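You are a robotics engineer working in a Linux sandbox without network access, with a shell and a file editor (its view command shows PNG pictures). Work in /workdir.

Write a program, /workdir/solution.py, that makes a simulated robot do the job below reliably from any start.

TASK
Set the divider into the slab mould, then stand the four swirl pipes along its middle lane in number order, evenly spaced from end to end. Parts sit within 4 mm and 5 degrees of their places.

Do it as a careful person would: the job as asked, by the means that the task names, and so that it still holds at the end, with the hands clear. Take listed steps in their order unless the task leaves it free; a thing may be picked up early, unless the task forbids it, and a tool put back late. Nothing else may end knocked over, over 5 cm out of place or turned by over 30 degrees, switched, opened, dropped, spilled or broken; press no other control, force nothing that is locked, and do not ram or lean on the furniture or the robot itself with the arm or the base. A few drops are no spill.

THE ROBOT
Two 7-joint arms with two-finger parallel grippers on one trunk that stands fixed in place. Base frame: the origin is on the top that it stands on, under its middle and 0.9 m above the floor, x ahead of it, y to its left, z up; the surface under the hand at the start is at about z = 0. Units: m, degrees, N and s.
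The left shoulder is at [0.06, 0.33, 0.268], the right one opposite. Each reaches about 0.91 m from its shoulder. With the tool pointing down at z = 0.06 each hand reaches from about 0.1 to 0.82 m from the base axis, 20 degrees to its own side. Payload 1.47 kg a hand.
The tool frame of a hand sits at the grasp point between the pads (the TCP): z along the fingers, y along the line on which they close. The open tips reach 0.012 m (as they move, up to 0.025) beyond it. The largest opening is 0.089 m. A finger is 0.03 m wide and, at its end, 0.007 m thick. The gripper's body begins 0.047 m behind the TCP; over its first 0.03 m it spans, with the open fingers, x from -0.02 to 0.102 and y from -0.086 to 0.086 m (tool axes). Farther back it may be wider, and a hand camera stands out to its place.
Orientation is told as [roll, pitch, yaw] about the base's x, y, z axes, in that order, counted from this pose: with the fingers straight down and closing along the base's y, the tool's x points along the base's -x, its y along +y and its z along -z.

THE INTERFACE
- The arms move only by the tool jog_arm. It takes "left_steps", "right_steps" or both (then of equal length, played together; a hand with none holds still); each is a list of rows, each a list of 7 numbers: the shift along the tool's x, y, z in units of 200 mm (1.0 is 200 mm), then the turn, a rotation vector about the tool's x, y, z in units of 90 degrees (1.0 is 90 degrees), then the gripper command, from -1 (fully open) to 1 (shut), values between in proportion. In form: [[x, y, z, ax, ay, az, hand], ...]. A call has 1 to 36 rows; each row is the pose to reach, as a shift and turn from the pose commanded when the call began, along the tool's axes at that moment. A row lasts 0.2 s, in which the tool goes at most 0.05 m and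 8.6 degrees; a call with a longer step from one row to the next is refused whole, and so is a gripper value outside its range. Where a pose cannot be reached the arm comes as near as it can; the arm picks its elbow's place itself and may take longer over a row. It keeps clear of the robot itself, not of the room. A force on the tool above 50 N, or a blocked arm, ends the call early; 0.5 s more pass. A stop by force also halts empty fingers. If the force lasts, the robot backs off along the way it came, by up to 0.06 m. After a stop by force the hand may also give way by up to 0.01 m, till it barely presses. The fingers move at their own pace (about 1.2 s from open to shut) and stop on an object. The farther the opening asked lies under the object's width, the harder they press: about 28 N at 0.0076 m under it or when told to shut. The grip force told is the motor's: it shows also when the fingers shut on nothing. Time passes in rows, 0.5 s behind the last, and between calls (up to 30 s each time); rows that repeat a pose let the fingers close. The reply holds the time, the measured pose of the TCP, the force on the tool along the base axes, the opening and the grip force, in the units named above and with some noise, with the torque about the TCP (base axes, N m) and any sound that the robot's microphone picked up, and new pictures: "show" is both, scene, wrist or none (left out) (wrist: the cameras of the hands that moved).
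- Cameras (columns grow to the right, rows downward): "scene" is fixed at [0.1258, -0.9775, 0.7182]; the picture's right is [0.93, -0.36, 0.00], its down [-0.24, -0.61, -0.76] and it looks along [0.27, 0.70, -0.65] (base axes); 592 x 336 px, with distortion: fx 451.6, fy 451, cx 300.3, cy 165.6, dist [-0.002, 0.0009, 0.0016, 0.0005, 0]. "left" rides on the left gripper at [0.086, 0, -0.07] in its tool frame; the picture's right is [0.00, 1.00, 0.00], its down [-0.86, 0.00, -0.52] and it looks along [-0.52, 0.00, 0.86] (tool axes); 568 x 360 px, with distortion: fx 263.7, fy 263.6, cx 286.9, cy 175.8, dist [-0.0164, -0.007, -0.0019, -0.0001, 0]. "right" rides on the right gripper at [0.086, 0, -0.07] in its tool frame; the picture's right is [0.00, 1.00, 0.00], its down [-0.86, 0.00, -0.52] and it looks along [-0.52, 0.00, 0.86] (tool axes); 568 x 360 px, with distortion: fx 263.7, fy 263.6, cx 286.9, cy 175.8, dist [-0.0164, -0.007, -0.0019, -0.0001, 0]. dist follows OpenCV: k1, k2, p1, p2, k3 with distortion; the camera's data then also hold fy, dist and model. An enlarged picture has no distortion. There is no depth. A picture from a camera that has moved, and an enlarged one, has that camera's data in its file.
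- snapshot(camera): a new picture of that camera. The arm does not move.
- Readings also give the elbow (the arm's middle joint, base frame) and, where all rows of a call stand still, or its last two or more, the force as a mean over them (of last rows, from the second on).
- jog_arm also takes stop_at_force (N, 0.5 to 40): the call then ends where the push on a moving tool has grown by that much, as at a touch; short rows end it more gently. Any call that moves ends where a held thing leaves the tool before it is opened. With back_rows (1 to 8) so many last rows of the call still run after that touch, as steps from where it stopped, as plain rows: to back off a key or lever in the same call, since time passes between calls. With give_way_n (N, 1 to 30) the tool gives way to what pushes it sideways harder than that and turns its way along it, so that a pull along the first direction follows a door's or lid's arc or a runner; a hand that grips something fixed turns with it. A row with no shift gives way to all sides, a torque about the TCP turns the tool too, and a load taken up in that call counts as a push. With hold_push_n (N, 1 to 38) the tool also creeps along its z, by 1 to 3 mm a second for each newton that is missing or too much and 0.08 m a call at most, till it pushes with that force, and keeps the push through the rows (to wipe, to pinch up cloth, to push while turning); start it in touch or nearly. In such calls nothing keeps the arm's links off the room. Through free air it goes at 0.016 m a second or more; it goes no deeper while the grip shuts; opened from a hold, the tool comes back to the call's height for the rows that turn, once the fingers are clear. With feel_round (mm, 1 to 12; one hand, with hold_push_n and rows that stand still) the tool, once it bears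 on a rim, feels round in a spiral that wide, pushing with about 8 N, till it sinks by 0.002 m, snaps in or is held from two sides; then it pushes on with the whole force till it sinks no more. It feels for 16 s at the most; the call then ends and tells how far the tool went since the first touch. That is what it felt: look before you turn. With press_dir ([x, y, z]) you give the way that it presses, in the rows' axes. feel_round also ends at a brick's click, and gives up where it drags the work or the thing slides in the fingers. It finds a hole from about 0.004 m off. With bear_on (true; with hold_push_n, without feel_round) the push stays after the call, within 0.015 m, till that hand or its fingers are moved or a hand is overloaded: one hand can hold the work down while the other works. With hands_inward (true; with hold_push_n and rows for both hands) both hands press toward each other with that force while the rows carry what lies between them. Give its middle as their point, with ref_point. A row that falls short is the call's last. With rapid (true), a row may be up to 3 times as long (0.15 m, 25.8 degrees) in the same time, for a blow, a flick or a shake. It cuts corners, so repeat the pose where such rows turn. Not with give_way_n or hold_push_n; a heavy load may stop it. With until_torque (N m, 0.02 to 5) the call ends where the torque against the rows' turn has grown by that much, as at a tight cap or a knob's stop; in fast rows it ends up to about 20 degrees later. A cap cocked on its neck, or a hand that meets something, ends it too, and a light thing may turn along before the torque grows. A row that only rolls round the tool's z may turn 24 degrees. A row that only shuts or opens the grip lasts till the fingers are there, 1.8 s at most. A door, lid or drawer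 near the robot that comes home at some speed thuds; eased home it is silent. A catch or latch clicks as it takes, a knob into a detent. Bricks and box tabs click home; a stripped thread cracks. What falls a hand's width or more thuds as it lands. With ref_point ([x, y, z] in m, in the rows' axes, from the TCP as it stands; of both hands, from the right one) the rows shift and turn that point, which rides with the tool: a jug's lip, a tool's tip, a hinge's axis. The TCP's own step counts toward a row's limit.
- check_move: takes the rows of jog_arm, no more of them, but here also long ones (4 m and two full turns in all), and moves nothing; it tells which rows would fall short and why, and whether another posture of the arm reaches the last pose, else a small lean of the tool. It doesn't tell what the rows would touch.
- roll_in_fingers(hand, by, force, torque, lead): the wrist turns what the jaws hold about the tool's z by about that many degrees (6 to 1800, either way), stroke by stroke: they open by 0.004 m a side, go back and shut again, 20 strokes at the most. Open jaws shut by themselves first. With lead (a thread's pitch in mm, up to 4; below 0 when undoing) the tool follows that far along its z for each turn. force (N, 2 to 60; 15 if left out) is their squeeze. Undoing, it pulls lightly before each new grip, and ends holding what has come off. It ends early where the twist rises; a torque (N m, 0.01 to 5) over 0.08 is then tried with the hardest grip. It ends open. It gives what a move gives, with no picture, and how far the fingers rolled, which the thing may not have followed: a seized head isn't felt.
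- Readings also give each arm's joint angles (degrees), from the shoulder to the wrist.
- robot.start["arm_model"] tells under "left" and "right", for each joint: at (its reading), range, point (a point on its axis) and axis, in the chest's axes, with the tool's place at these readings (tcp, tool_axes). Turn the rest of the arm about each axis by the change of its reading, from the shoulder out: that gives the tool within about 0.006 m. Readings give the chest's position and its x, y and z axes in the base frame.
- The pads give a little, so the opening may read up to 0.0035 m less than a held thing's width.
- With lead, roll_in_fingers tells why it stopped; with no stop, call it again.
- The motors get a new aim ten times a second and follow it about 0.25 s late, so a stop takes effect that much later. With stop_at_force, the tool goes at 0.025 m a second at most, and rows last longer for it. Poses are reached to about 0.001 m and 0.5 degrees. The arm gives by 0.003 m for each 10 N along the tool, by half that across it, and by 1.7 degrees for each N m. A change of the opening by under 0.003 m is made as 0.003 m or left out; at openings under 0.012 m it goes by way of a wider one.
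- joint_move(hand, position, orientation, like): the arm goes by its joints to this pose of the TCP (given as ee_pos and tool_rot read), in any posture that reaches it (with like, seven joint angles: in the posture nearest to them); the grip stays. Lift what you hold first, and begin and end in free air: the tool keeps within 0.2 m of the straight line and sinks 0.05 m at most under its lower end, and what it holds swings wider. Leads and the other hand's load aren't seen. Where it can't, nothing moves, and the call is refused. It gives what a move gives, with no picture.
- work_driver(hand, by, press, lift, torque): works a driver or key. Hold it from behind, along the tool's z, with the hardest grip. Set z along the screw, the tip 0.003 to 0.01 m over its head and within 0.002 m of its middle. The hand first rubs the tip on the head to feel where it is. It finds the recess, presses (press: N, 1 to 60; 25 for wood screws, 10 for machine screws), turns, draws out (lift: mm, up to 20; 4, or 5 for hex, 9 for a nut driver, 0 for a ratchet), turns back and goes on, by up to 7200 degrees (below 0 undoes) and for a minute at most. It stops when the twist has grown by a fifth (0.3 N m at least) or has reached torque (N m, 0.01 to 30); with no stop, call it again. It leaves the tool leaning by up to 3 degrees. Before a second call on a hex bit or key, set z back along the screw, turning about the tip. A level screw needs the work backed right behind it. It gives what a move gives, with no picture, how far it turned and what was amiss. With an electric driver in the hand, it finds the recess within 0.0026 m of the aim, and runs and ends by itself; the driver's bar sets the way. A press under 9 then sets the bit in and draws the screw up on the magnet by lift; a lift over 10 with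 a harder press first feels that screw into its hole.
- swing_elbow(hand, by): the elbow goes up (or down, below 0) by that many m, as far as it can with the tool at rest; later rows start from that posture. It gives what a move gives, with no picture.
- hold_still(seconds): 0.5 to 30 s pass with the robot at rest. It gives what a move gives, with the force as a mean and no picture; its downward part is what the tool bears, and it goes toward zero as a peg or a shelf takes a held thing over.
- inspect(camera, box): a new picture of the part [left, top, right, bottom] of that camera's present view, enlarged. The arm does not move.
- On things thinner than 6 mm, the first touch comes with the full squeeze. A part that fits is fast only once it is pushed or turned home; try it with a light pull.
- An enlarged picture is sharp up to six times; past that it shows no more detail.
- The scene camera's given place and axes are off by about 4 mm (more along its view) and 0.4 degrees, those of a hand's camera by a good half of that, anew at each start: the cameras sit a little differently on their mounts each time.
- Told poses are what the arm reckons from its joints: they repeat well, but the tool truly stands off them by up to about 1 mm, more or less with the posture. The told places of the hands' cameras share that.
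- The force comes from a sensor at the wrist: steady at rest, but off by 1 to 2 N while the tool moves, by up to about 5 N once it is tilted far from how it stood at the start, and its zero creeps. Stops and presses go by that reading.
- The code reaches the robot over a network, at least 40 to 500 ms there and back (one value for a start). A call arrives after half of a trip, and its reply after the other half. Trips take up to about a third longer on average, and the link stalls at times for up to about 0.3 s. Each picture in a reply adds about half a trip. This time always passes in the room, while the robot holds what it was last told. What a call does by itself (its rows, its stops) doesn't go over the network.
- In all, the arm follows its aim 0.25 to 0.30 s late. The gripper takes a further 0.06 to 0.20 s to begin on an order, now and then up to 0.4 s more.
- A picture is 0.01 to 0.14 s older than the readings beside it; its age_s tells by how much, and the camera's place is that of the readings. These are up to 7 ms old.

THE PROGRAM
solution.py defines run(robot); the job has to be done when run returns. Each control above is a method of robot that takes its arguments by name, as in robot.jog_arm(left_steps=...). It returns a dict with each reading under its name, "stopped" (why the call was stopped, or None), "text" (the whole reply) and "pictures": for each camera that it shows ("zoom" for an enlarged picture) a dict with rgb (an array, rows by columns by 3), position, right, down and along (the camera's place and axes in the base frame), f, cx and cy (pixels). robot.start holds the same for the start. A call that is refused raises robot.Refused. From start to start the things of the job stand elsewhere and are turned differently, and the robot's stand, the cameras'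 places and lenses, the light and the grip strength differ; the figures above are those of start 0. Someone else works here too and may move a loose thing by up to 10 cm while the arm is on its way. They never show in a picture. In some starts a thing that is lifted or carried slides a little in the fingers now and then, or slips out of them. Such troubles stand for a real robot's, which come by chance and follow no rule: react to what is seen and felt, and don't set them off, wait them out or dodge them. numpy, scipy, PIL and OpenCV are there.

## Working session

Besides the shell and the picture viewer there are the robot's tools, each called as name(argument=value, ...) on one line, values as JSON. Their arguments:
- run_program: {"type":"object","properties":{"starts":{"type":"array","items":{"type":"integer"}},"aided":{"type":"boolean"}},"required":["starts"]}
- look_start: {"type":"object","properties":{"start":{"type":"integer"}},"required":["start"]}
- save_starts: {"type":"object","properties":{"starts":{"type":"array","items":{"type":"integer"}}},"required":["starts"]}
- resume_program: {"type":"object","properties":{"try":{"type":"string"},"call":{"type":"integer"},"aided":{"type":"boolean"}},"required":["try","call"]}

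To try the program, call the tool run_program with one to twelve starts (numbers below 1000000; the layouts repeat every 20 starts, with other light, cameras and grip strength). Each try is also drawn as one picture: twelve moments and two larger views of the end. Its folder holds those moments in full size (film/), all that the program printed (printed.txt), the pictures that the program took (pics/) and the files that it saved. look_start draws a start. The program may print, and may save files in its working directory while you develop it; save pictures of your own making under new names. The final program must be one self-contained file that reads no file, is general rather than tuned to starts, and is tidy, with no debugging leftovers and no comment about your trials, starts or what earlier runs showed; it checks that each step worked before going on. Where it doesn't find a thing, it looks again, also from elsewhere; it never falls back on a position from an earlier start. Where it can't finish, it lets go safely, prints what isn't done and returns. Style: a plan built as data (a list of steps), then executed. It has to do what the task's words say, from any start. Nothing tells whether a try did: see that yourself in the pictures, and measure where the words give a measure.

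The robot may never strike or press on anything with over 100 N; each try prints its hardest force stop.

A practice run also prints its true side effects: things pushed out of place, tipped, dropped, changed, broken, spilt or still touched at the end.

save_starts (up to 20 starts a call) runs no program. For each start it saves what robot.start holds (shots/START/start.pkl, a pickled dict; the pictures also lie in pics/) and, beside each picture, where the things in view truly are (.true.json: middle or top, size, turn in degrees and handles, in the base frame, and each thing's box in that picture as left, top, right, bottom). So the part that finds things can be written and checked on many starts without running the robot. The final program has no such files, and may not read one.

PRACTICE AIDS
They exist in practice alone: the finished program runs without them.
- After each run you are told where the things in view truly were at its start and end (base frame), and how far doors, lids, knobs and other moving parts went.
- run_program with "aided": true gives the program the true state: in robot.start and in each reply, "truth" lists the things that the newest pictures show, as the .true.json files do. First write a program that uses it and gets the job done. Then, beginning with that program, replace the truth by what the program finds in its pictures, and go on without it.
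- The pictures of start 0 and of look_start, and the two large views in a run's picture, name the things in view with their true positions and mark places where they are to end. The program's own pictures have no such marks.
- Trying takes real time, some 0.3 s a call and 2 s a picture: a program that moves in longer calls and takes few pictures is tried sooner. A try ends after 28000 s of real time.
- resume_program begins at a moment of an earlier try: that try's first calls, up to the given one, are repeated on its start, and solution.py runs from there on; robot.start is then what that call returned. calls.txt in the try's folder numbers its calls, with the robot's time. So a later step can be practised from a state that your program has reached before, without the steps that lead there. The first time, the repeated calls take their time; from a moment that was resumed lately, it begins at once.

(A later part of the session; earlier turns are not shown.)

View /tmp/m_scene0.png

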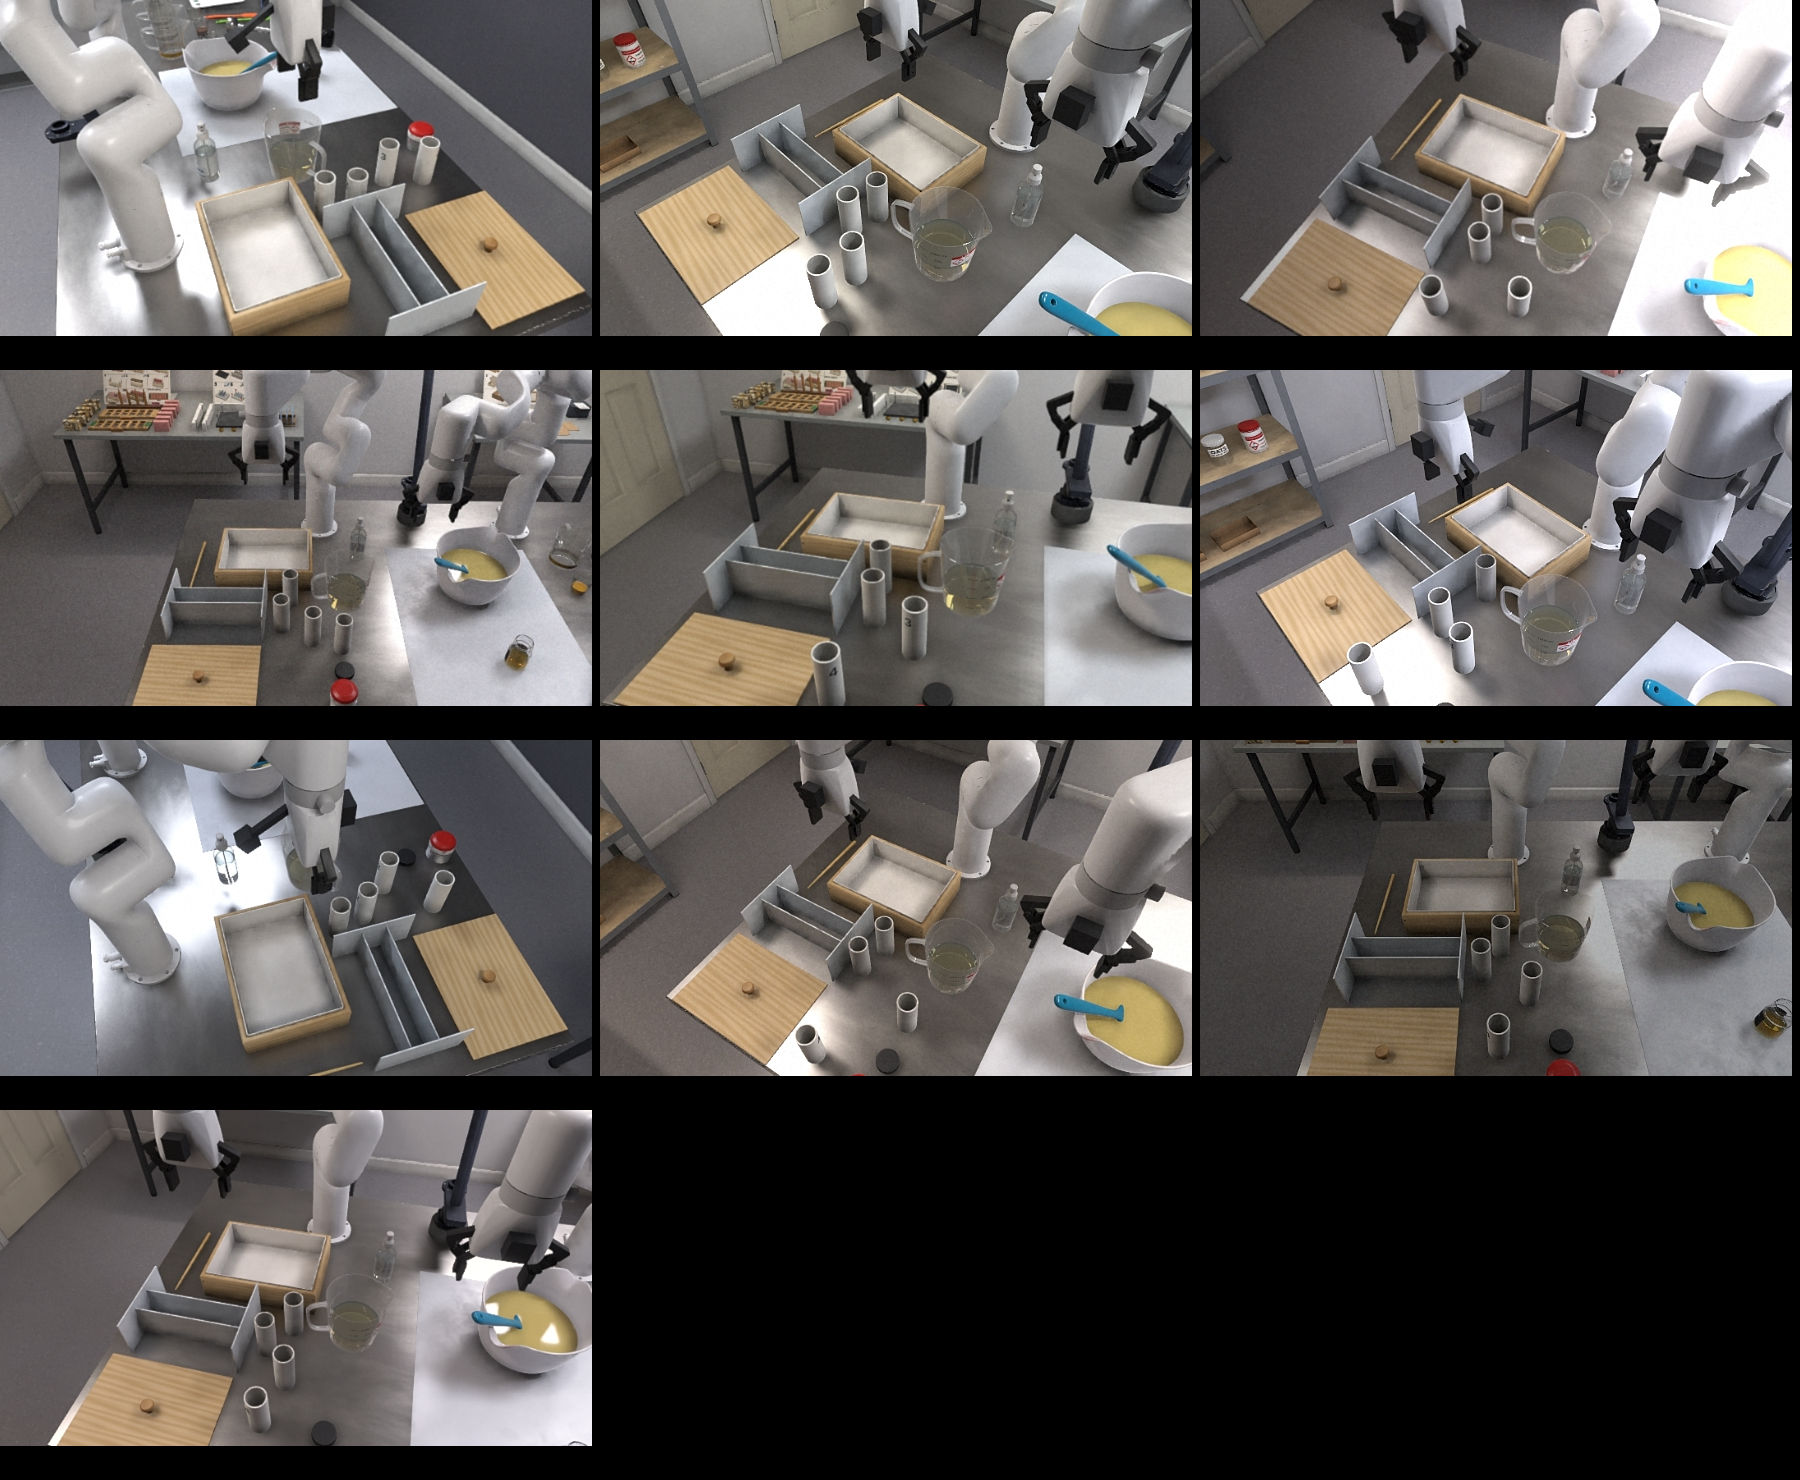

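View /tmp/m_right0.png

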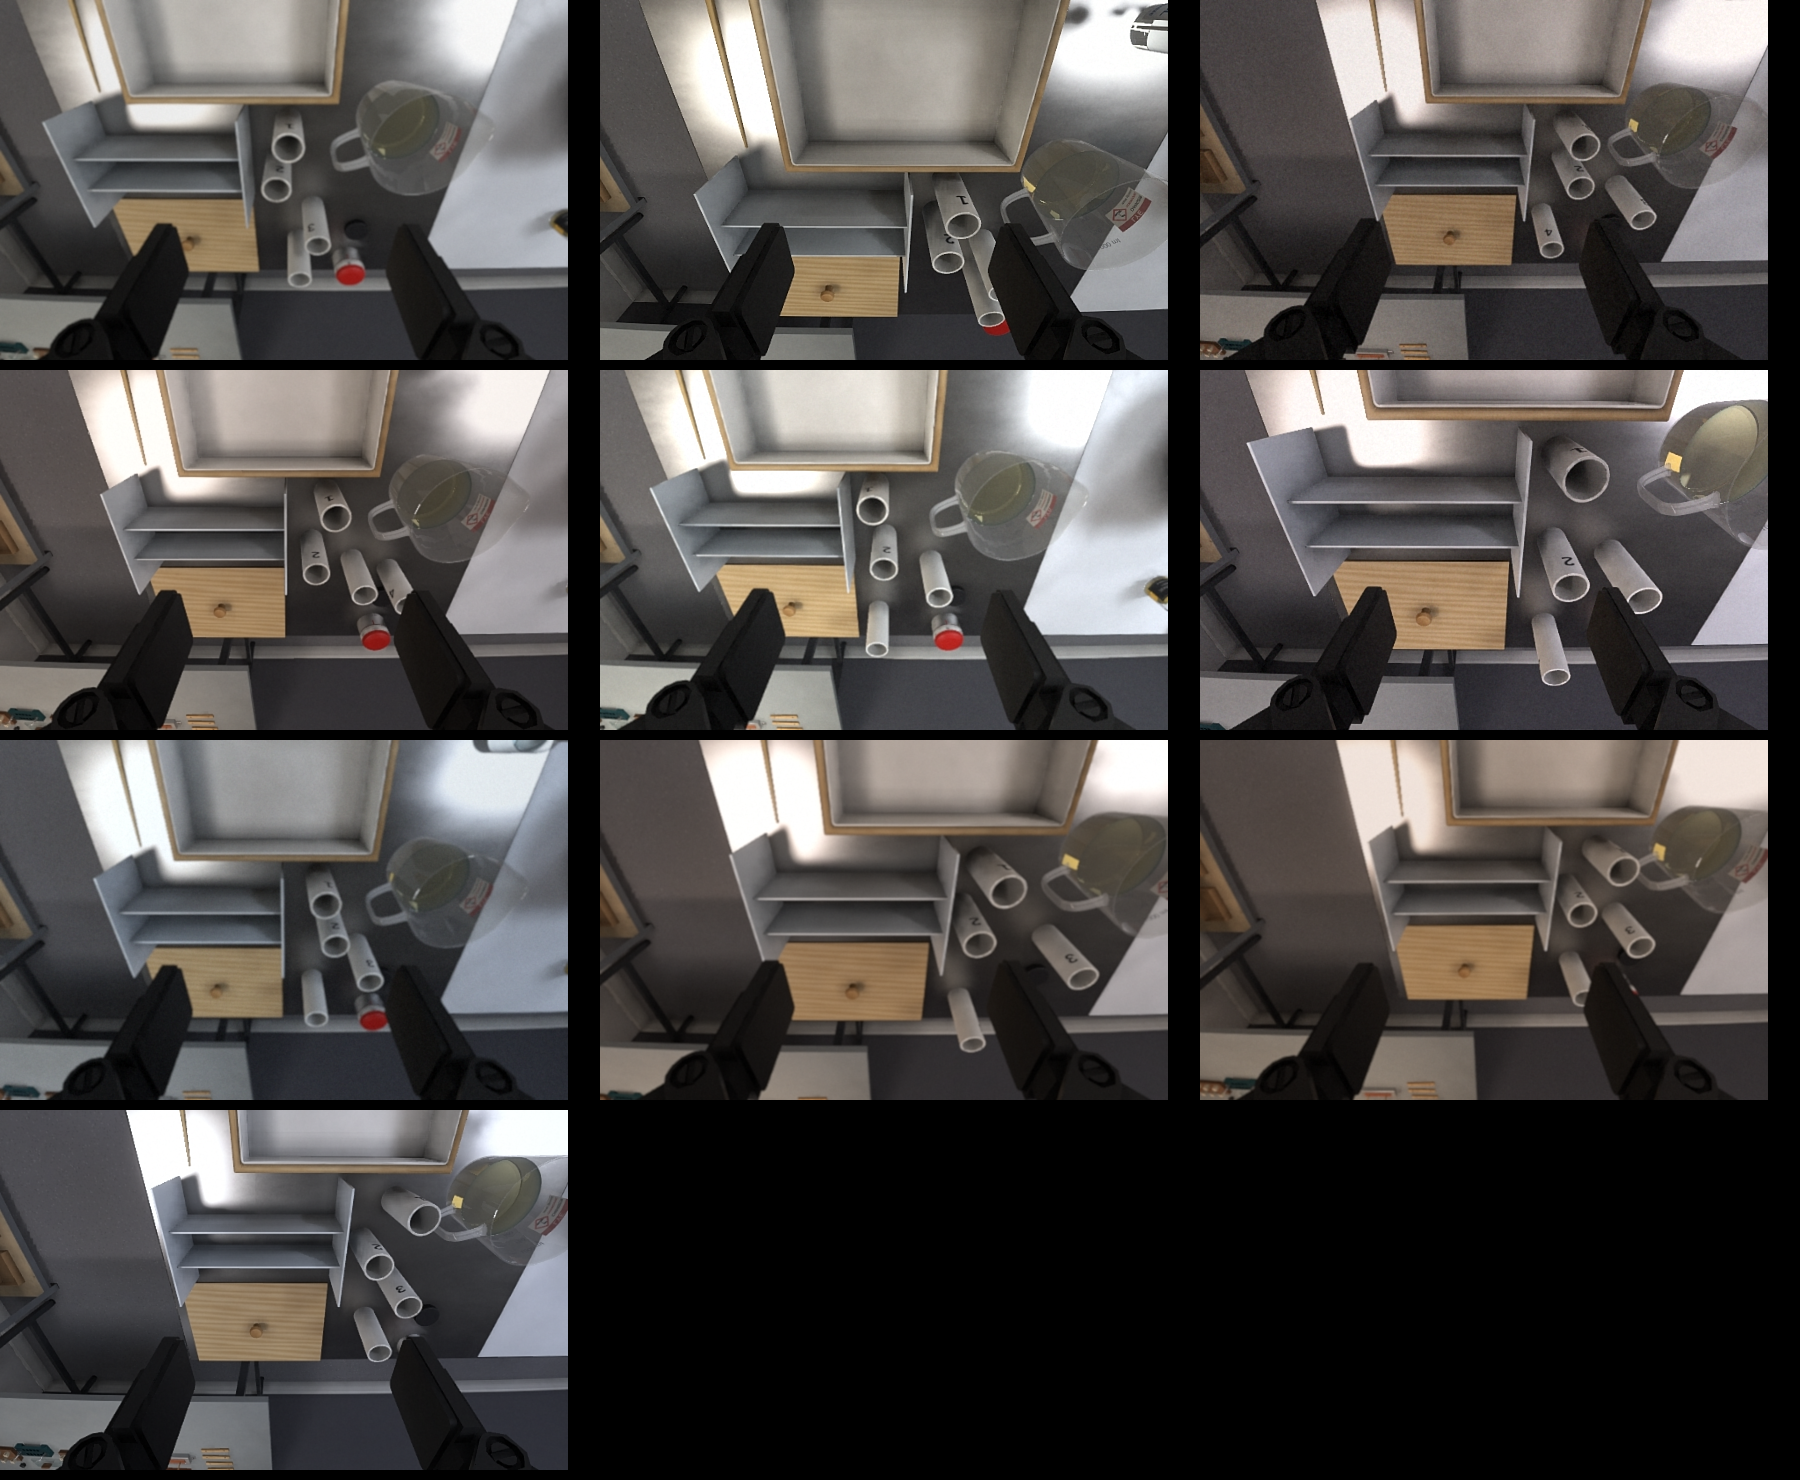

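```bash
mkdir -p /workdir/dev; cd /workdir; cat > dev/motion.py <<'E'
import numpy as np, pickle, json
from scipy.spatial.transform import Rotation as Rot
R0=np.diag([-1.,1.,-1.])
def rot_of(rpy): return Rot.from_euler('xyz',rpy,degrees=True).as_matrix()@R0
def rpy_of(R): return Rot.from_matrix(R@R0.T).as_euler('xyz',degrees=True)
class Arm:
    def __init__(s,robot,side='right'):
        s.r=robot; s.side=side; s.last=robot.start
        s.p=np.array(robot.start[side+'_ee_pos']); s.R=rot_of(robot.start[side+'_tool_rot']); s.g=-1
    def rows(s,p,R,g,step=0.04,ang=7.5):
        d=s.R.T@(np.array(p)-s.p); rv=Rot.from_matrix(s.R.T@R).as_rotvec(degrees=True)
        n=int(max(1,np.ceil(np.linalg.norm(d)/step),np.ceil(np.linalg.norm(rv)/ang)))
        return [list(map(float,np.r_[d*k/n/0.2,rv*k/n/90,g])) for k in range(1,n+1)]
    def move(s,p,rpy=None,g=None,step=0.04,hold=0,**kw):
        R=s.R if rpy is None else rot_of(rpy)
        g=s.g if g is None else g
        rows=s.rows(p,R,g,step)
        rows+= [rows[-1]]*hold
        r=s.r.jog_arm(**{s.side+'_steps':rows},**kw)
        s.g=g; s.last=r
        if r['stopped']:
            print('STOP',r['stopped'])
            s.p=np.array(r[s.side+'_ee_pos']); s.R=rot_of(r[s.side+'_tool_rot'])
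        else: s.p=np.array(p,float); s.R=R
        print('move',np.round(p,4),rpy,'->',r[s.side+'_ee_pos'],r[s.side+'_tool_rot'],'F',r[s.side+'_wrist_force'],'w',r[s.side+'_grip_width'],'J',r[s.side+'_joint angles'],'t',r['clock'])
        return r
E
cat dev/motion.py > solution.py; cat >> solution.py <<'E'
def run(robot):
    print(robot.start.get('truth'))
    a=Arm(robot)
    log=[]
    def shot(): 
        r=robot.snapshot(camera='right'); log.append(r); return r
    r=a.move([0.30,-0.45,0.30],[0,31,0],hold=2); print(r['text']); r=shot(); print(r['text'])
    a.move([0.31,-0.45,0.20],[0,31,0],hold=2); shot()
    r=robot.inspect(camera='right',box=[150,50,434,230]); log.append(r); print(r['text']); print({k:(v if k!='rgb' else v.shape) for k,v in r['pictures']['zoom'].items()})
    a.move([0.51,-0.565,0.22],[0,31,0],hold=2); shot()
    r=robot.inspect(camera='right',box=[150,50,434,230]); log.append(r)
    a.move([0.43,-0.565,0.20],[0,0,0],hold=2); shot()
    r=robot.inspect(camera='right',box=[150,50,434,230]); log.append(r)
    a.move([0.40,-0.38,0.20],[0,0,0],hold=2); shot()
    r=robot.inspect(camera='right',box=[234,100,354,220]); log.append(r);print({k:(v if k!='rgb' else v.shape) for k,v in r['pictures']['zoom'].items()})
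    r=robot.inspect(camera='scene',box=[190,160,490,336]); log.append(r);print({k:(v if k!='rgb' else v.shape) for k,v in r['pictures']['zoom'].items()})
    pickle.dump(log,open('log.pkl','wb'))
E
```

```text
(no output)
```

run_program(starts=[0], aided=true)

```text
start 0: the program ran to its end; ended at 16 s after 15 calls; force stops 0; side effects: none; picture: runs/003_start0/film.png
truly, at the start (base frame, m): mould divider middle [0.472, -0.565, 0.05], turned -90.0 degrees; swirl pipe middle [0.415, -0.376, 0.055], turned -95.0 degrees; swirl pipe middle [0.48, -0.392, 0.055], turned -102.0 degrees; swirl pipe middle [0.589, -0.328, 0.055], turned -61.0 degrees; swirl pipe middle [0.675, -0.355, 0.055], turned 36.0 degrees; silicone spatula middle [0.383, 0.092, 0.108], turned 130.0 degrees; spray head middle [0.215, -0.165, 0.149], slid to -0.0 (shut 0.0, open 0.007); lye jug middle [0.41, -0.228, 0.068], turned 110.0 degrees; slab mould middle [0.265, -0.45, 0.039], turned -90.0 degrees; mixing bowl middle [0.355, 0.146, 0.076], turned -41.0 degrees; alcohol spray middle [0.215, -0.165, 0.067], turned -90.0 degrees; white work mat middle [0.474, 0.155, 0.001], turned -90.0 degrees; fragrance jar middle [0.622, 0.19, 0.046], turned -78.0 degrees; jar lid middle [0.65, -0.235, 0.007], turned -90.0 degrees
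truly, at the end (base frame, m): mould divider middle [0.472, -0.565, 0.05], turned -90.0 degrees; swirl pipe middle [0.415, -0.376, 0.055], turned -95.0 degrees; swirl pipe middle [0.48, -0.392, 0.055], turned -102.0 degrees; swirl pipe middle [0.589, -0.328, 0.055], turned -61.0 degrees; swirl pipe middle [0.675, -0.355, 0.055], turned 36.0 degrees; lye jug middle [0.41, -0.228, 0.068], turned 110.0 degrees; slab mould middle [0.265, -0.45, 0.039], turned -90.0 degrees; silicone spatula middle [0.383, 0.092, 0.108], turned 130.0 degrees; spray head middle [0.215, -0.165, 0.149], slid to -0.0 (shut 0.0, open 0.007); alcohol spray middle [0.215, -0.165, 0.067], turned -90.0 degrees; jar lid middle [0.65, -0.235, 0.007], turned -90.0 degrees; mixing bowl middle [0.355, 0.146, 0.076], turned -41.0 degrees; bamboo swirl stick middle [0.26, -0.665, 0.004], turned -2.0 degrees; white work mat middle [0.474, 0.155, 0.001], turned -90.0 degrees; dial middle [0.735, -0.245, 0.048], turned to 0.0 degrees (shut 0.0, open 355.0); mould lid middle [0.678, -0.585, 0.016], turned -90.0 degrees
truly, parts that move: spray head slides from 0 (shut) to 7 (open) mm: -0 at the start, -0 to -0 on the way, -0 at the end; dial turns from 0 (shut) to 355 (open) degrees: 0 at the start, 0 to 0 on the way, 0 at the end
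45  0.3 ] [0, 31, 0] -> [0.3002, -0.4503, 0.2998] [-0.1, 30.9, -0.1] F [0.0, 0.0, -0.3] w 0.0888 J [-63.1, -21.6, 38.5, 121.6, -1.7, 102.9, 150.3] t 2.1
clock: 2.1
left_ee_pos: [0.4621, -0.0209, 0.349]
left_tool_rot: [0.1, 0.1, 0.0]
left_wrist_force: [-0.1, 0.1, -0.1]
left_mean force: [-0.03, 0.03, -0.04]
left_torque: [-0.01, -0.01, 0.0]
left_grip_width: 0.0888
left_gripper_force: 0.0
left_joint angles: [31.6, 11.9, 11.1, 82.6, -2.3, 85.8, -137.3]
left_elbow: [0.149, 0.2632, 0.544]
right_ee_pos: [0.3002, -0.4503, 0.2998]
right_tool_rot: [-0.1, 30.9, -0.1]
right_wrist_force: [0.0, 0.0, -0.3]
right_mean force: [-0.3, -0.3, -0.43]
right_torque: [0.0, 0.02, 0.0]
right_grip_width: 0.0888
right_gripper_force: 0.1
right_joint angles: [-63.1, -21.6, 38.5, 121.6, -1.7, 102.9, 150.3]
right_elbow: [0.0579, -0.253, 0.5559]
right joints allow a turn about the tool's z of: [120.0, -340.0]
chest position: [-0.0001, -0.0, 0.268]
chest axes: [[1.0, 0.0, 0.0], [0.0, 1.0, 0.0], [0.0, 0.0, 1.0]]
taken
move [ 0.31 -0.45  0.2 ] [0, 31, 0] -> [0.3104, -0.4501, 0.1996] [-0.1, 30.9, -0.1] F [-0.1, -0.1, -0.2] w 0.0888 J [-62.5, -14.5, 42.2, 132.8, -2.3, 86.6, 157.1] t 4.5
1.97 times; it has an f, cx and cy of its own
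{'position': array([ 0.2732, -0.4496,  0.3037]), 'right': array([ 6.0e-04,  1.0e+00, -1.6e-03]), 'down': array([ 1.0e+00, -6.0e-04,  3.3e-03]), 'along': array([ 0.0033, -0.0016, -1.    ]), 'f': 519.1, 'cx': 273.5, 'cy': 249.4, 'age_s': 0.071, 'rgb': (357, 568, 3)}
move [ 0.51  -0.565  0.22 ] [0, 31, 0] -> [0.5104, -0.565, 0.22] [-0.1, 30.9, -0.1] F [-0.1, 0.1, -0.3] w 0.0888 J [-46.5, 39.0, 38.8, 70.5, -28.9, 108.8, 170.3] t 7.9
move [ 0.43  -0.565  0.2  ] [0, 0, 0] -> [0.43, -0.5656, 0.2004] [0.1, 0.1, 0.0] F [0.1, 0.1, 0.0] w 0.0888 J [-79.2, -5.8, 45.6, 126.1, 4.8, 58.2, 143.7] t 11.1
move [ 0.4  -0.38  0.2 ] [0, 0, 0] -> [0.3998, -0.3801, 0.2003] [0.0, 0.2, 0.0] F [0.1, 0.0, -0.1] w 0.0888 J [-61.5, -34.5, 47.5, 142.6, 27.4, 65.2, 148.1] t 14.3
{'position': array([ 0.3146, -0.3799,  0.2699]), 'right': array([-3.0e-04,  1.0e+00,  1.3e-03]), 'down': array([ 8.579e-01, -4.000e-04,  5.139e-01]), 'along': array([ 0.5139,  0.0013, -0.8579]), 'f': 783.4, 'cx': 262.7, 'cy': 225.4, 'age_s': 0.073, 'rgb': (357, 568, 3)}
{'position': array([ 0.1258, -0.9775,  0.7182]), 'right': array([ 0.9317, -0.3632,  0.    ]), 'down': array([-0.2378, -0.6102, -0.7557]), 'along': array([ 0.2745,  0.7041, -0.6549]), 'f': 858.0, 'cx': 220.5, 'cy': 10.8, 'age_s': 0.093, 'rgb': (335, 592, 3)}
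```

```bash
cd /workdir; ls -R runs/003_start0; cat runs/003_start0/calls.txt
```

```text
runs/003_start0:
calls.txt
film
film.png
log.pkl
pics
printed.txt
solution.py

runs/003_start0/film:
00_0s.png
01_0s.png
02_5s.png
03_5s.png
04_5s.png
05_5s.png
06_11s.png
07_11s.png
08_11s.png
09_11s.png
10_16s.png
11_16s.png

runs/003_start0/pics:
000_left.json
000_left.png
000_right.json
000_right.png
000_scene.json
000_scene.png
002_right.json
002_right.png
004_right.json
004_right.png
005_zoom.json
005_zoom.png
008_right.json
008_right.png
009_zoom.json
009_zoom.png
012_right.json
012_right.png
013_zoom.json
013_zoom.png
015_right.json
015_right.png
016_zoom.json
016_zoom.png
017_zoom.json
017_zoom.png
1 2.1 s jog_arm
2 2.4 s snapshot
3 4.5 s jog_arm
4 4.8 s snapshot
5 5.3 s inspect
6 7.9 s jog_arm
7 8.2 s snapshot
8 8.7 s inspect
9 11.1 s jog_arm
10 11.4 s snapshot
11 11.9 s inspect
12 14.3 s jog_arm
13 14.7 s snapshot
14 15.2 s inspect
15 15.7 s inspect
```

View /workdir/runs/003_start0/film.png

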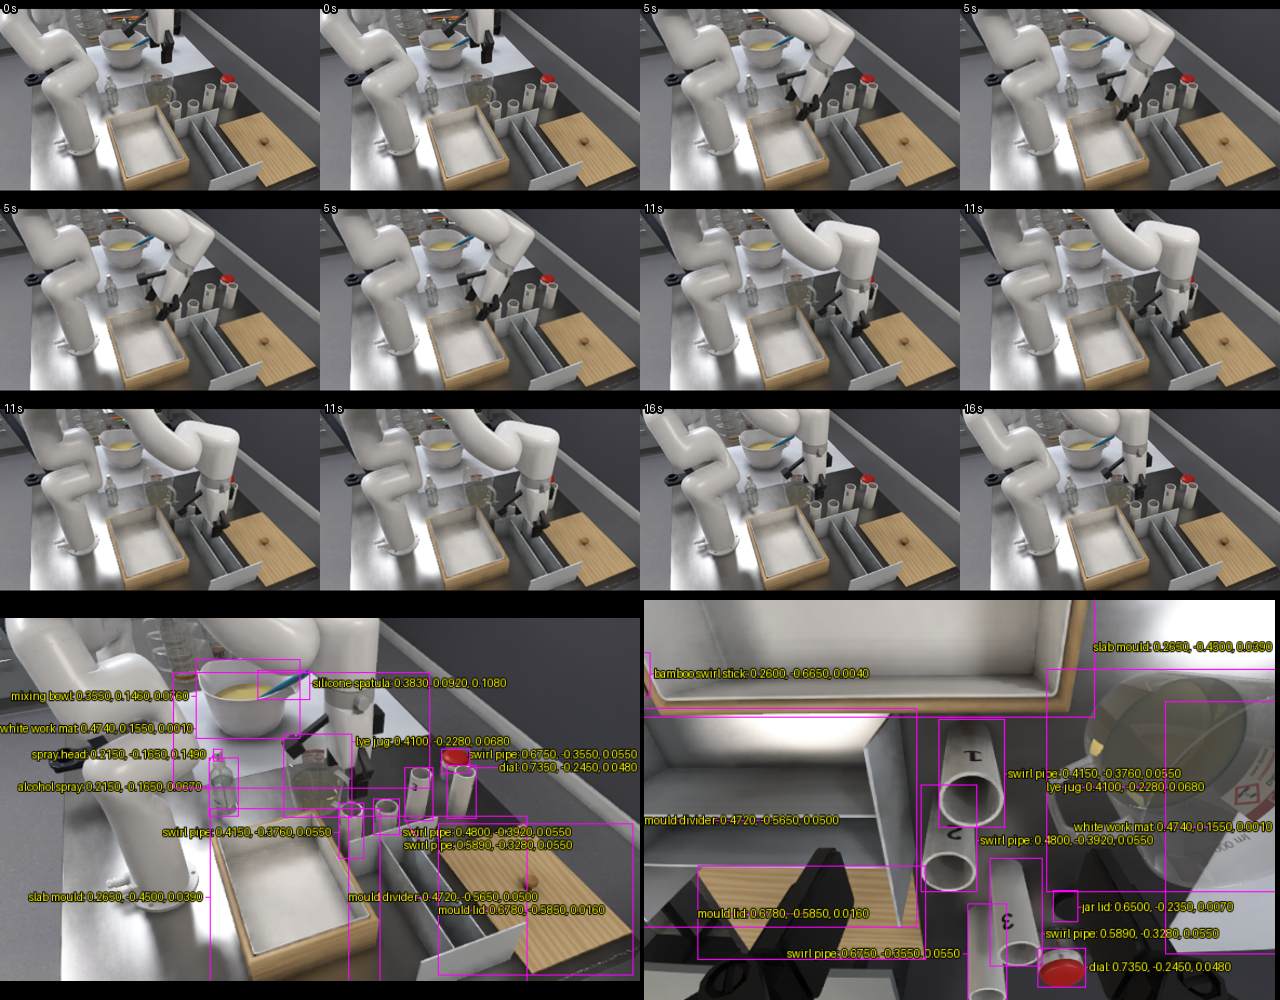

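```bash
cd /workdir; cat > dev/mont.py <<'E'
import sys
from PIL import Image, ImageDraw
def mont(files,out,cols=3,scale=1.0):
    ims=[Image.open(f).convert('RGB') for f in files]
    w=int(max(i.width for i in ims)*scale);h=int(max(i.height for i in ims)*scale)
    rows=(len(ims)+cols-1)//cols
    M=Image.new('RGB',(w*cols,h*rows))
    for k,(i,f) in enumerate(zip(ims,files)):
        i=i.resize((int(i.width*scale),int(i.height*scale)),Image.LANCZOS)
        ImageDraw.Draw(i).text((3,3),'/'.join(f.split('/')[-3:]),fill=(255,255,0))
        M.paste(i,((k%cols)*w,(k//cols)*h))
    M.save(out)
if __name__=='__main__':
    mont(sys.argv[4:],sys.argv[1],int(sys.argv[2]),float(sys.argv[3]))
E
python3 dev/mont.py /tmp/m.png 3 1 runs/003_start0/pics/00[2-9]*.png runs/003_start0/pics/01*.png; head -c 3000 runs/003_start0/printed.txt
```

```text
[{'name': 'mould divider', 'centre': [0.472, -0.565, 0.05], 'size': [0.251, 0.178, 0.1], 'yaw': -90.0, 'tilt': 0, 'foot_top_z': [0.0, 0.1]}, {'name': 'swirl pipe', 'centre': [0.415, -0.376, 0.055], 'size': [0.042, 0.041, 0.11], 'yaw': -95.0, 'tilt': 0, 'foot_top_z': [0.0, 0.11]}, {'name': 'swirl pipe', 'centre': [0.48, -0.392, 0.055], 'size': [0.042, 0.041, 0.11], 'yaw': -102.0, 'tilt': 0, 'foot_top_z': [0.0, 0.11]}, {'name': 'swirl pipe', 'centre': [0.589, -0.328, 0.055], 'size': [0.042, 0.041, 0.11], 'yaw': -61.0, 'tilt': 0, 'foot_top_z': [0.0, 0.11]}, {'name': 'swirl pipe', 'centre': [0.675, -0.355, 0.055], 'size': [0.042, 0.041, 0.11], 'yaw': 36.0, 'tilt': 0, 'foot_top_z': [0.0, 0.11]}, {'name': 'silicone spatula', 'centre': [0.383, 0.092, 0.108], 'size': [0.32, 0.056, 0.015], 'yaw': 130.0, 'tilt': 42, 'foot_top_z': [-0.002, 0.218]}, {'name': 'spray head', 'centre': [0.215, -0.165, 0.149], 'handles': [[0.215, -0.165, 0.156]], 'moves':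 'slides', 'axis': [0.0, 0.0, -1.0], 'now': -0.0, 'shut_open': [0.0, 0.007]}, {'name': 'lye jug', 'centre': [0.41, -0.228, 0.068], 'size': [0.186, 0.132, 0.135], 'yaw': 110.0, 'tilt': 0, 'foot_top_z': [0.0, 0.135], 'handles': [[0.44, -0.311, 0.081]]}, {'name': 'slab mould', 'centre': [0.265, -0.45, 0.039], 'size': [0.281, 0.209, 0.077], 'yaw': -90.0, 'tilt': 0, 'foot_top_z': [0.0, 0.077]}, {'name': 'mixing bowl', 'centre': [0.355, 0.146, 0.076], 'size': [0.277, 0.221, 0.149], 'yaw': -41.0, 'tilt': 0, 'foot_top_z': [0.002, 0.151]}, {'name': 'alcohol spray', 'centre': [0.215, -0.165, 0.067], 'size': [0.048, 0.048, 0.134], 'yaw': -90.0, 'tilt': 0, 'foot_top_z': [0.0, 0.134]}, {'name': 'white work mat', 'centre': [0.474, 0.155, 0.001], 'size': [0.453, 0.61, 0.002], 'yaw': -90.0, 'tilt': 0, 'foot_top_z': [0.0, 0.002]}, {'name': 'fragrance jar', 'centre': [0.622, 0.19, 0.046], 'size': [0.051, 0.051, 0.088], 'yaw': -78.0, 'tilt': 0, 'foot_top_z': [0.002, 0.09]}, {'name': 'jar lid', 'centre': [0.65, -0.235, 0.007], 'size': [0.048, 0.048, 0.014], 'yaw': -90.0, 'tilt': 0, 'foot_top_z': [0.0, 0.014]}]
move [ 0.3  -0.45  0.3 ] [0, 31, 0] -> [0.3002, -0.4503, 0.2998] [-0.1, 30.9, -0.1] F [0.0, 0.0, -0.3] w 0.0888 J [-63.1, -21.6, 38.5, 121.6, -1.7, 102.9, 150.3] t 2.1
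clock: 2.1
left_ee_pos: [0.4621, -0.0209, 0.349]
left_tool_rot: [0.1, 0.1, 0.0]
left_wrist_force: [-0.1, 0.1, -0.1]
left_mean force: [-0.03, 0.03, -0.04]
left_torque: [-0.01, -0.01, 0.0]
left_grip_width: 0.0888
left_gripper_force: 0.0
left_joint angles: [31.6, 11.9, 11.1, 82.6, -2.3, 85.8, -137.3]
left_elbow: [0.149, 0.2632, 0.544]
right_ee_pos: [0.3002, -0.4503, 0.2998]
right_tool_rot: [-0.1, 30.9, -0.1]
right_wrist_force: [0.0, 0.0, -0.3]
right_mean force: [-0.3, -0.3, -0.43]
right_torque: [0.0, 0.02, 0.0]
right_grip_width: 0.0888
right_gripper_force: 0.1
right_joint angles: [-63.1, -21.6, 38.5, 121.6, -1.7, 102.9, 150.3]
right_elbow: [0.0579, -0.253, 0.5559]
right joints allow a turn about the tool's z of: [120.0, -340.0]
chest position: [-0.0001, -0.0, 0.268
```

View /tmp/m.png

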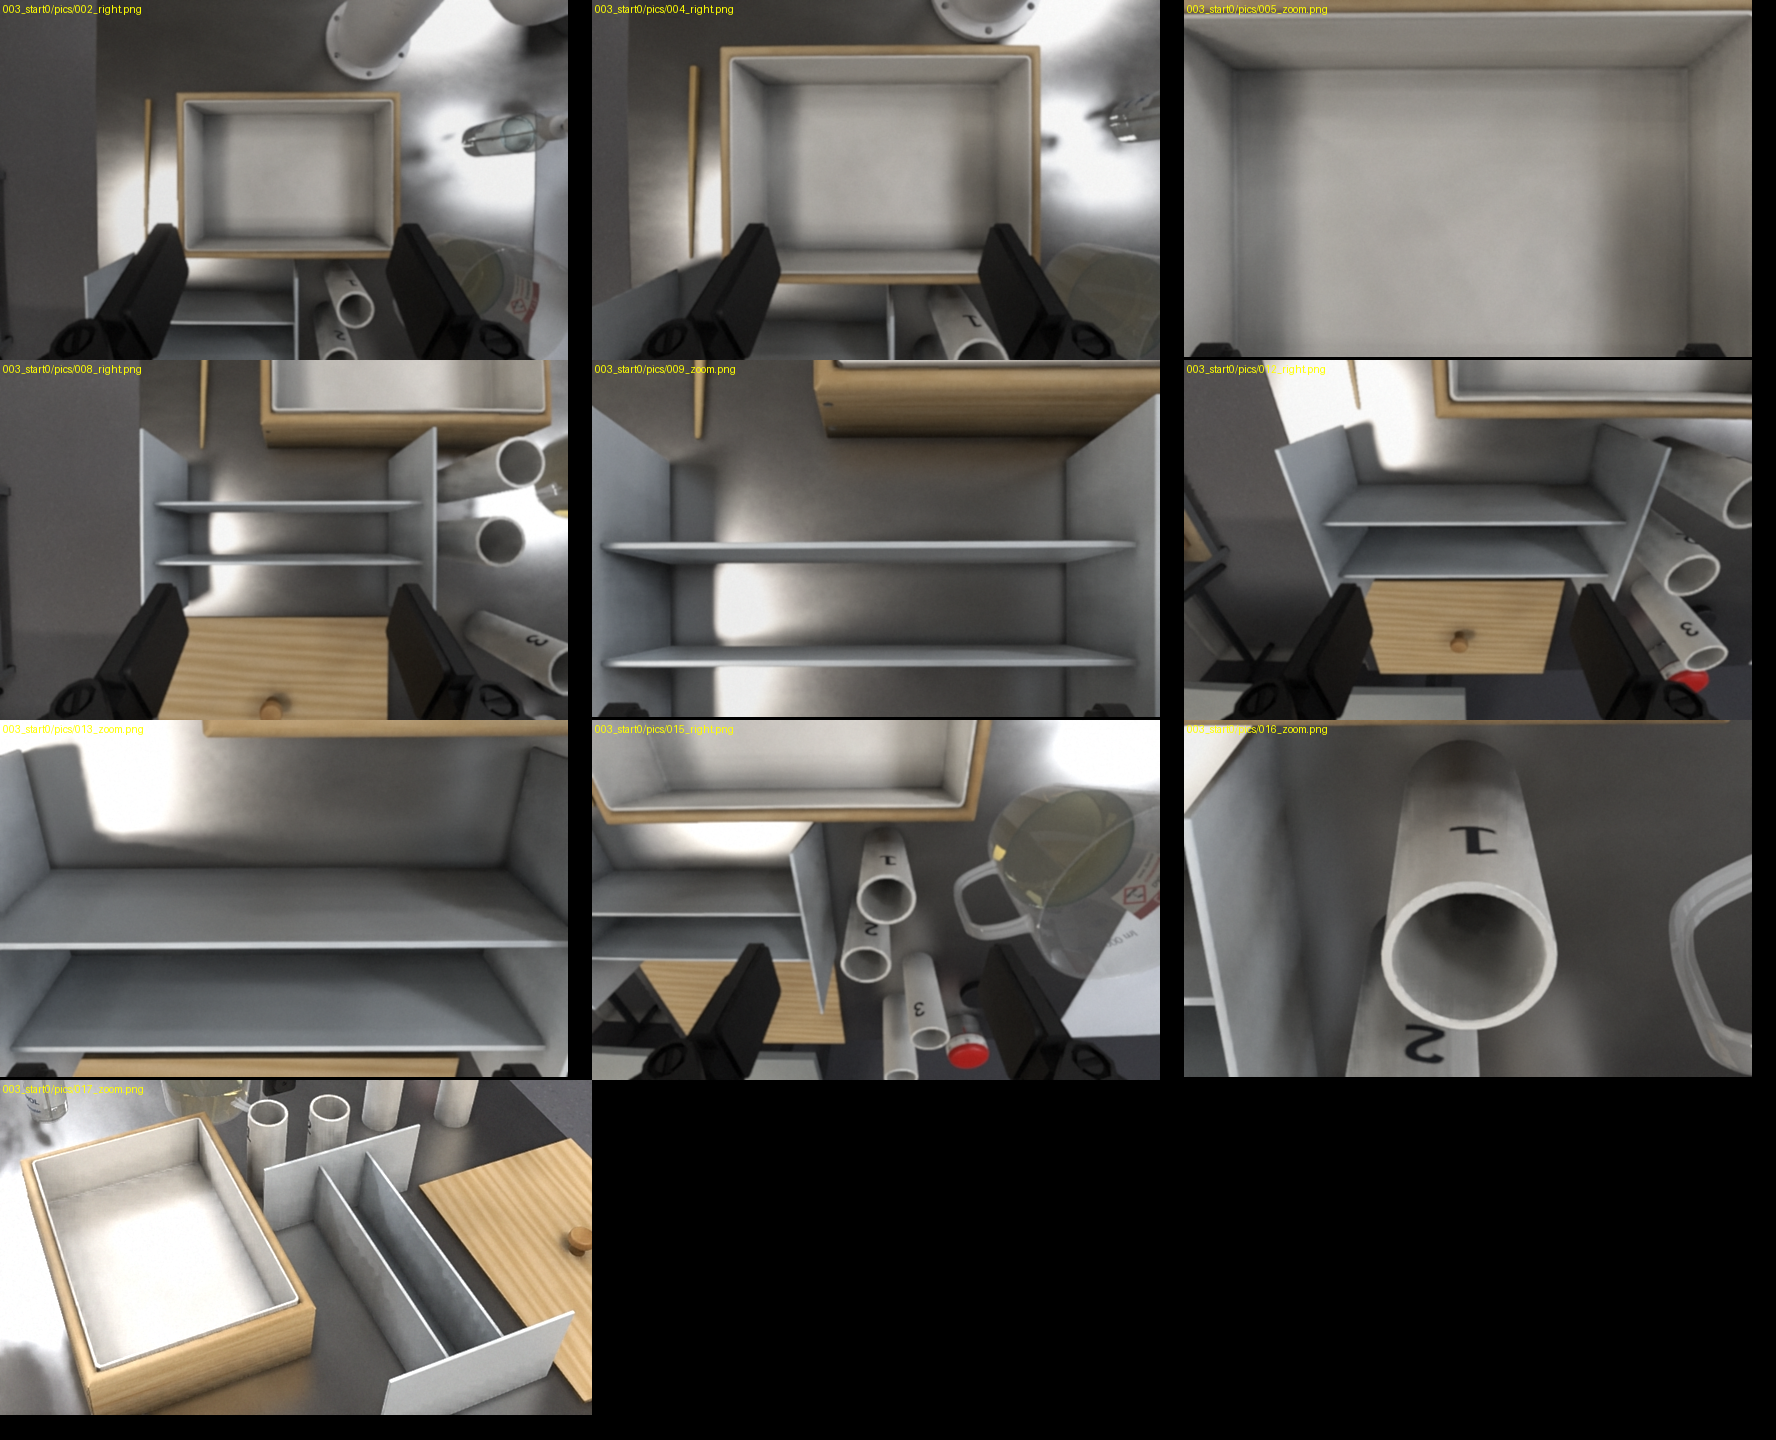

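```bash
cd /workdir; cat dev/motion.py > solution.py; cat >> solution.py <<'E'
def run(robot):
    a=Arm(robot)
    log=[]
    def zoom(P,z):
        p=a.last['pictures']['right']
        d=np.array(P)-p['position']; u=p['cx']+p['f']*(d@p['right'])/(d@p['along']); v=p['cy']+p['f']*(d@p['down'])/(d@p['along'])
        w,h=284/z,180/z
        if not(0<u<568 and 0<v<360): return
        u=np.clip(u,w,568-w); v=np.clip(v,h,360-h)
        r=robot.inspect(camera='right',box=[int(u-w),int(v-h),int(u+w),int(v+h)]); log.append(r)
    def look(P,yaw,pitch,dist):
        R=rot_of([0,pitch,yaw]); al=R@np.array([-0.515,0,0.857]); c=np.array(P)-al*dist
        r=a.move(c-R@np.array([0.086,0,-0.07]),[0,pitch,yaw],hold=2,show='wrist'); log.append(r)
    M=np.array([0.265,-0.45,0.077]); D=np.array([0.472,-0.565,0.09])
    for yaw,pitch in [(0,20),(90,10),(180,5),(270,10)]:
        look(M,yaw,pitch,0.27)
        for sx in (-1,1):
            for sy in (-1,1):
                zoom(M+[sx*0.08,sy*0.115,-0.01],4)
    for yaw,pitch in [(270,10),(180,5),(90,10),(0,10)]:
        look(D,yaw,pitch,0.27)
        for sy in (-1,1):
            zoom(D+[0,sy*0.10,-0.02],2)
            zoom(D+[0,sy*0.115,0],5)
    pickle.dump(log,open('log.pkl','wb'))
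E
```

```text
(no output)
```

run_program(starts=[0], aided=true)

```text
start 0: the program ran to its end; ended at 44 s after 40 calls; force stops 0; side effects: none; picture: runs/004_start0/film.png
truly, at the start (base frame, m): mould divider middle [0.472, -0.565, 0.05], turned -90.0 degrees; swirl pipe middle [0.415, -0.376, 0.055], turned -95.0 degrees; swirl pipe middle [0.48, -0.392, 0.055], turned -102.0 degrees; swirl pipe middle [0.589, -0.328, 0.055], turned -61.0 degrees; swirl pipe middle [0.675, -0.355, 0.055], turned 36.0 degrees; silicone spatula middle [0.383, 0.092, 0.108], turned 130.0 degrees; spray head middle [0.215, -0.165, 0.149], slid to -0.0 (shut 0.0, open 0.007); lye jug middle [0.41, -0.228, 0.068], turned 110.0 degrees; slab mould middle [0.265, -0.45, 0.039], turned -90.0 degrees; mixing bowl middle [0.355, 0.146, 0.076], turned -41.0 degrees; alcohol spray middle [0.215, -0.165, 0.067], turned -90.0 degrees; white work mat middle [0.474, 0.155, 0.001], turned -90.0 degrees; fragrance jar middle [0.622, 0.19, 0.046], turned -78.0 degrees; jar lid middle [0.65, -0.235, 0.007], turned -90.0 degrees
truly, at the end (base frame, m): mould divider middle [0.472, -0.565, 0.05], turned -90.0 degrees; swirl pipe middle [0.415, -0.376, 0.055], turned -95.0 degrees; swirl pipe middle [0.48, -0.392, 0.055], turned -102.0 degrees; swirl pipe middle [0.589, -0.328, 0.055], turned -61.0 degrees; swirl pipe middle [0.675, -0.355, 0.055], turned 36.0 degrees; silicone spatula middle [0.383, 0.092, 0.108], turned 130.0 degrees; slab mould middle [0.265, -0.45, 0.039], turned -90.0 degrees; mould lid middle [0.678, -0.585, 0.016], turned -90.0 degrees; bamboo swirl stick middle [0.26, -0.665, 0.004], turned -2.0 degrees; spray head middle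 [0.215, -0.165, 0.149], slid to -0.0 (shut 0.0, open 0.007); mixing bowl middle [0.355, 0.146, 0.076], turned -41.0 degrees; lye jug middle [0.41, -0.228, 0.068], turned 110.0 degrees; white work mat middle [0.474, 0.155, 0.001], turned -90.0 degrees; fragrance jar middle [0.622, 0.19, 0.046], turned -78.0 degrees; alcohol spray middle [0.215, -0.165, 0.067], turned -90.0 degrees; jar lid middle [0.65, -0.235, 0.007], turned -90.0 degrees
truly, parts that move: spray head slides from 0 (shut) to 7 (open) mm: -0 at the start, -0 to -0 on the way, -0 at the end
move [ 0.2703 -0.45    0.2468] [0, 20, 0] -> [0.2702, -0.4496, 0.2463] [0.0, 20.2, -0.1] F [0.0, 0.0, -0.2] w 0.0888 J [-59.8, -36.0, 30.8, 140.3, 5.7, 88.4, 142.6] t 1.9
move [ 0.265  -0.4742  0.2452] [0, 10, 90] -> [0.2652, -0.4746, 0.2449] [0.0, 10.1, 90.0] F [0.0, 0.4, 0.0] w 0.0888 J [-32.6, -52.1, 4.1, 156.1, -5.8, 71.0, 61.7] t 7.9
move [ 0.3038 -0.45    0.2424] [0, 5, 180] -> [0.3037, -0.4501, 0.2422] [0.1, 5.1, 179.9] F [0.1, 0.1, 0.1] w 0.0888 J [-4.8, -48.7, -18.7, 152.8, -13.2, 69.8, -13.7] t 13.9
move [ 0.265  -0.4258  0.2452] [0, 10, 270] -> [0.2648, -0.4261, 0.2445] [0.0, 9.8, -90.1] F [0.1, 0.0, 0.1] w 0.0888 J [19.6, -63.1, -37.4, 150.5, -23.0, 87.1, -88.2] t 19.9
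move [ 0.472  -0.5408  0.2582] [0, 10, 270] -> [0.4722, -0.541, 0.2588] [0.0, 9.9, -90.0] F [0.1, 0.1, -0.1] w 0.0888 J [68.3, -23.5, -88.5, 109.1, -14.7, 75.6, -105.1] t 24.4
move [ 0.5108 -0.565   0.2554] [0, 5, 180] -> [0.5107, -0.5645, 0.2558] [0.0, 4.8, -180.0] F [0.1, 0.2, 0.1] w 0.0888 J [82.0, -10.0, -106.4, 109.6, -8.4, 63.4, -21.5] t 30.4
move [ 0.472  -0.5892  0.2582] [0, 10, 90] -> [0.4721, -0.5892, 0.2582] [-0.1, 9.8, 90.1] F [0.1, 0.1, 0.0] w 0.0888 J [72.8, 6.8, -104.0, 115.2, -2.0, 61.3, 59.8] t 36.4
move [ 0.4478 -0.565   0.2582] [0, 10, 0] -> [0.4479, -0.5647, 0.2585] [-0.1, 9.8, -0.1] F [0.0, -0.1, -0.1] w 0.0888 J [48.9, 24.8, -89.8, 106.9, 18.3, 81.2, 133.5] t 42.2
```

```bash
cd /workdir; ls runs/004_start0/pics/*.png | wc -l; python3 dev/mont.py /tmp/m.png 4 0.8 $(ls runs/004_start0/pics/*.png | sed -n '4,13p;24,33p')
```

```text
43
```

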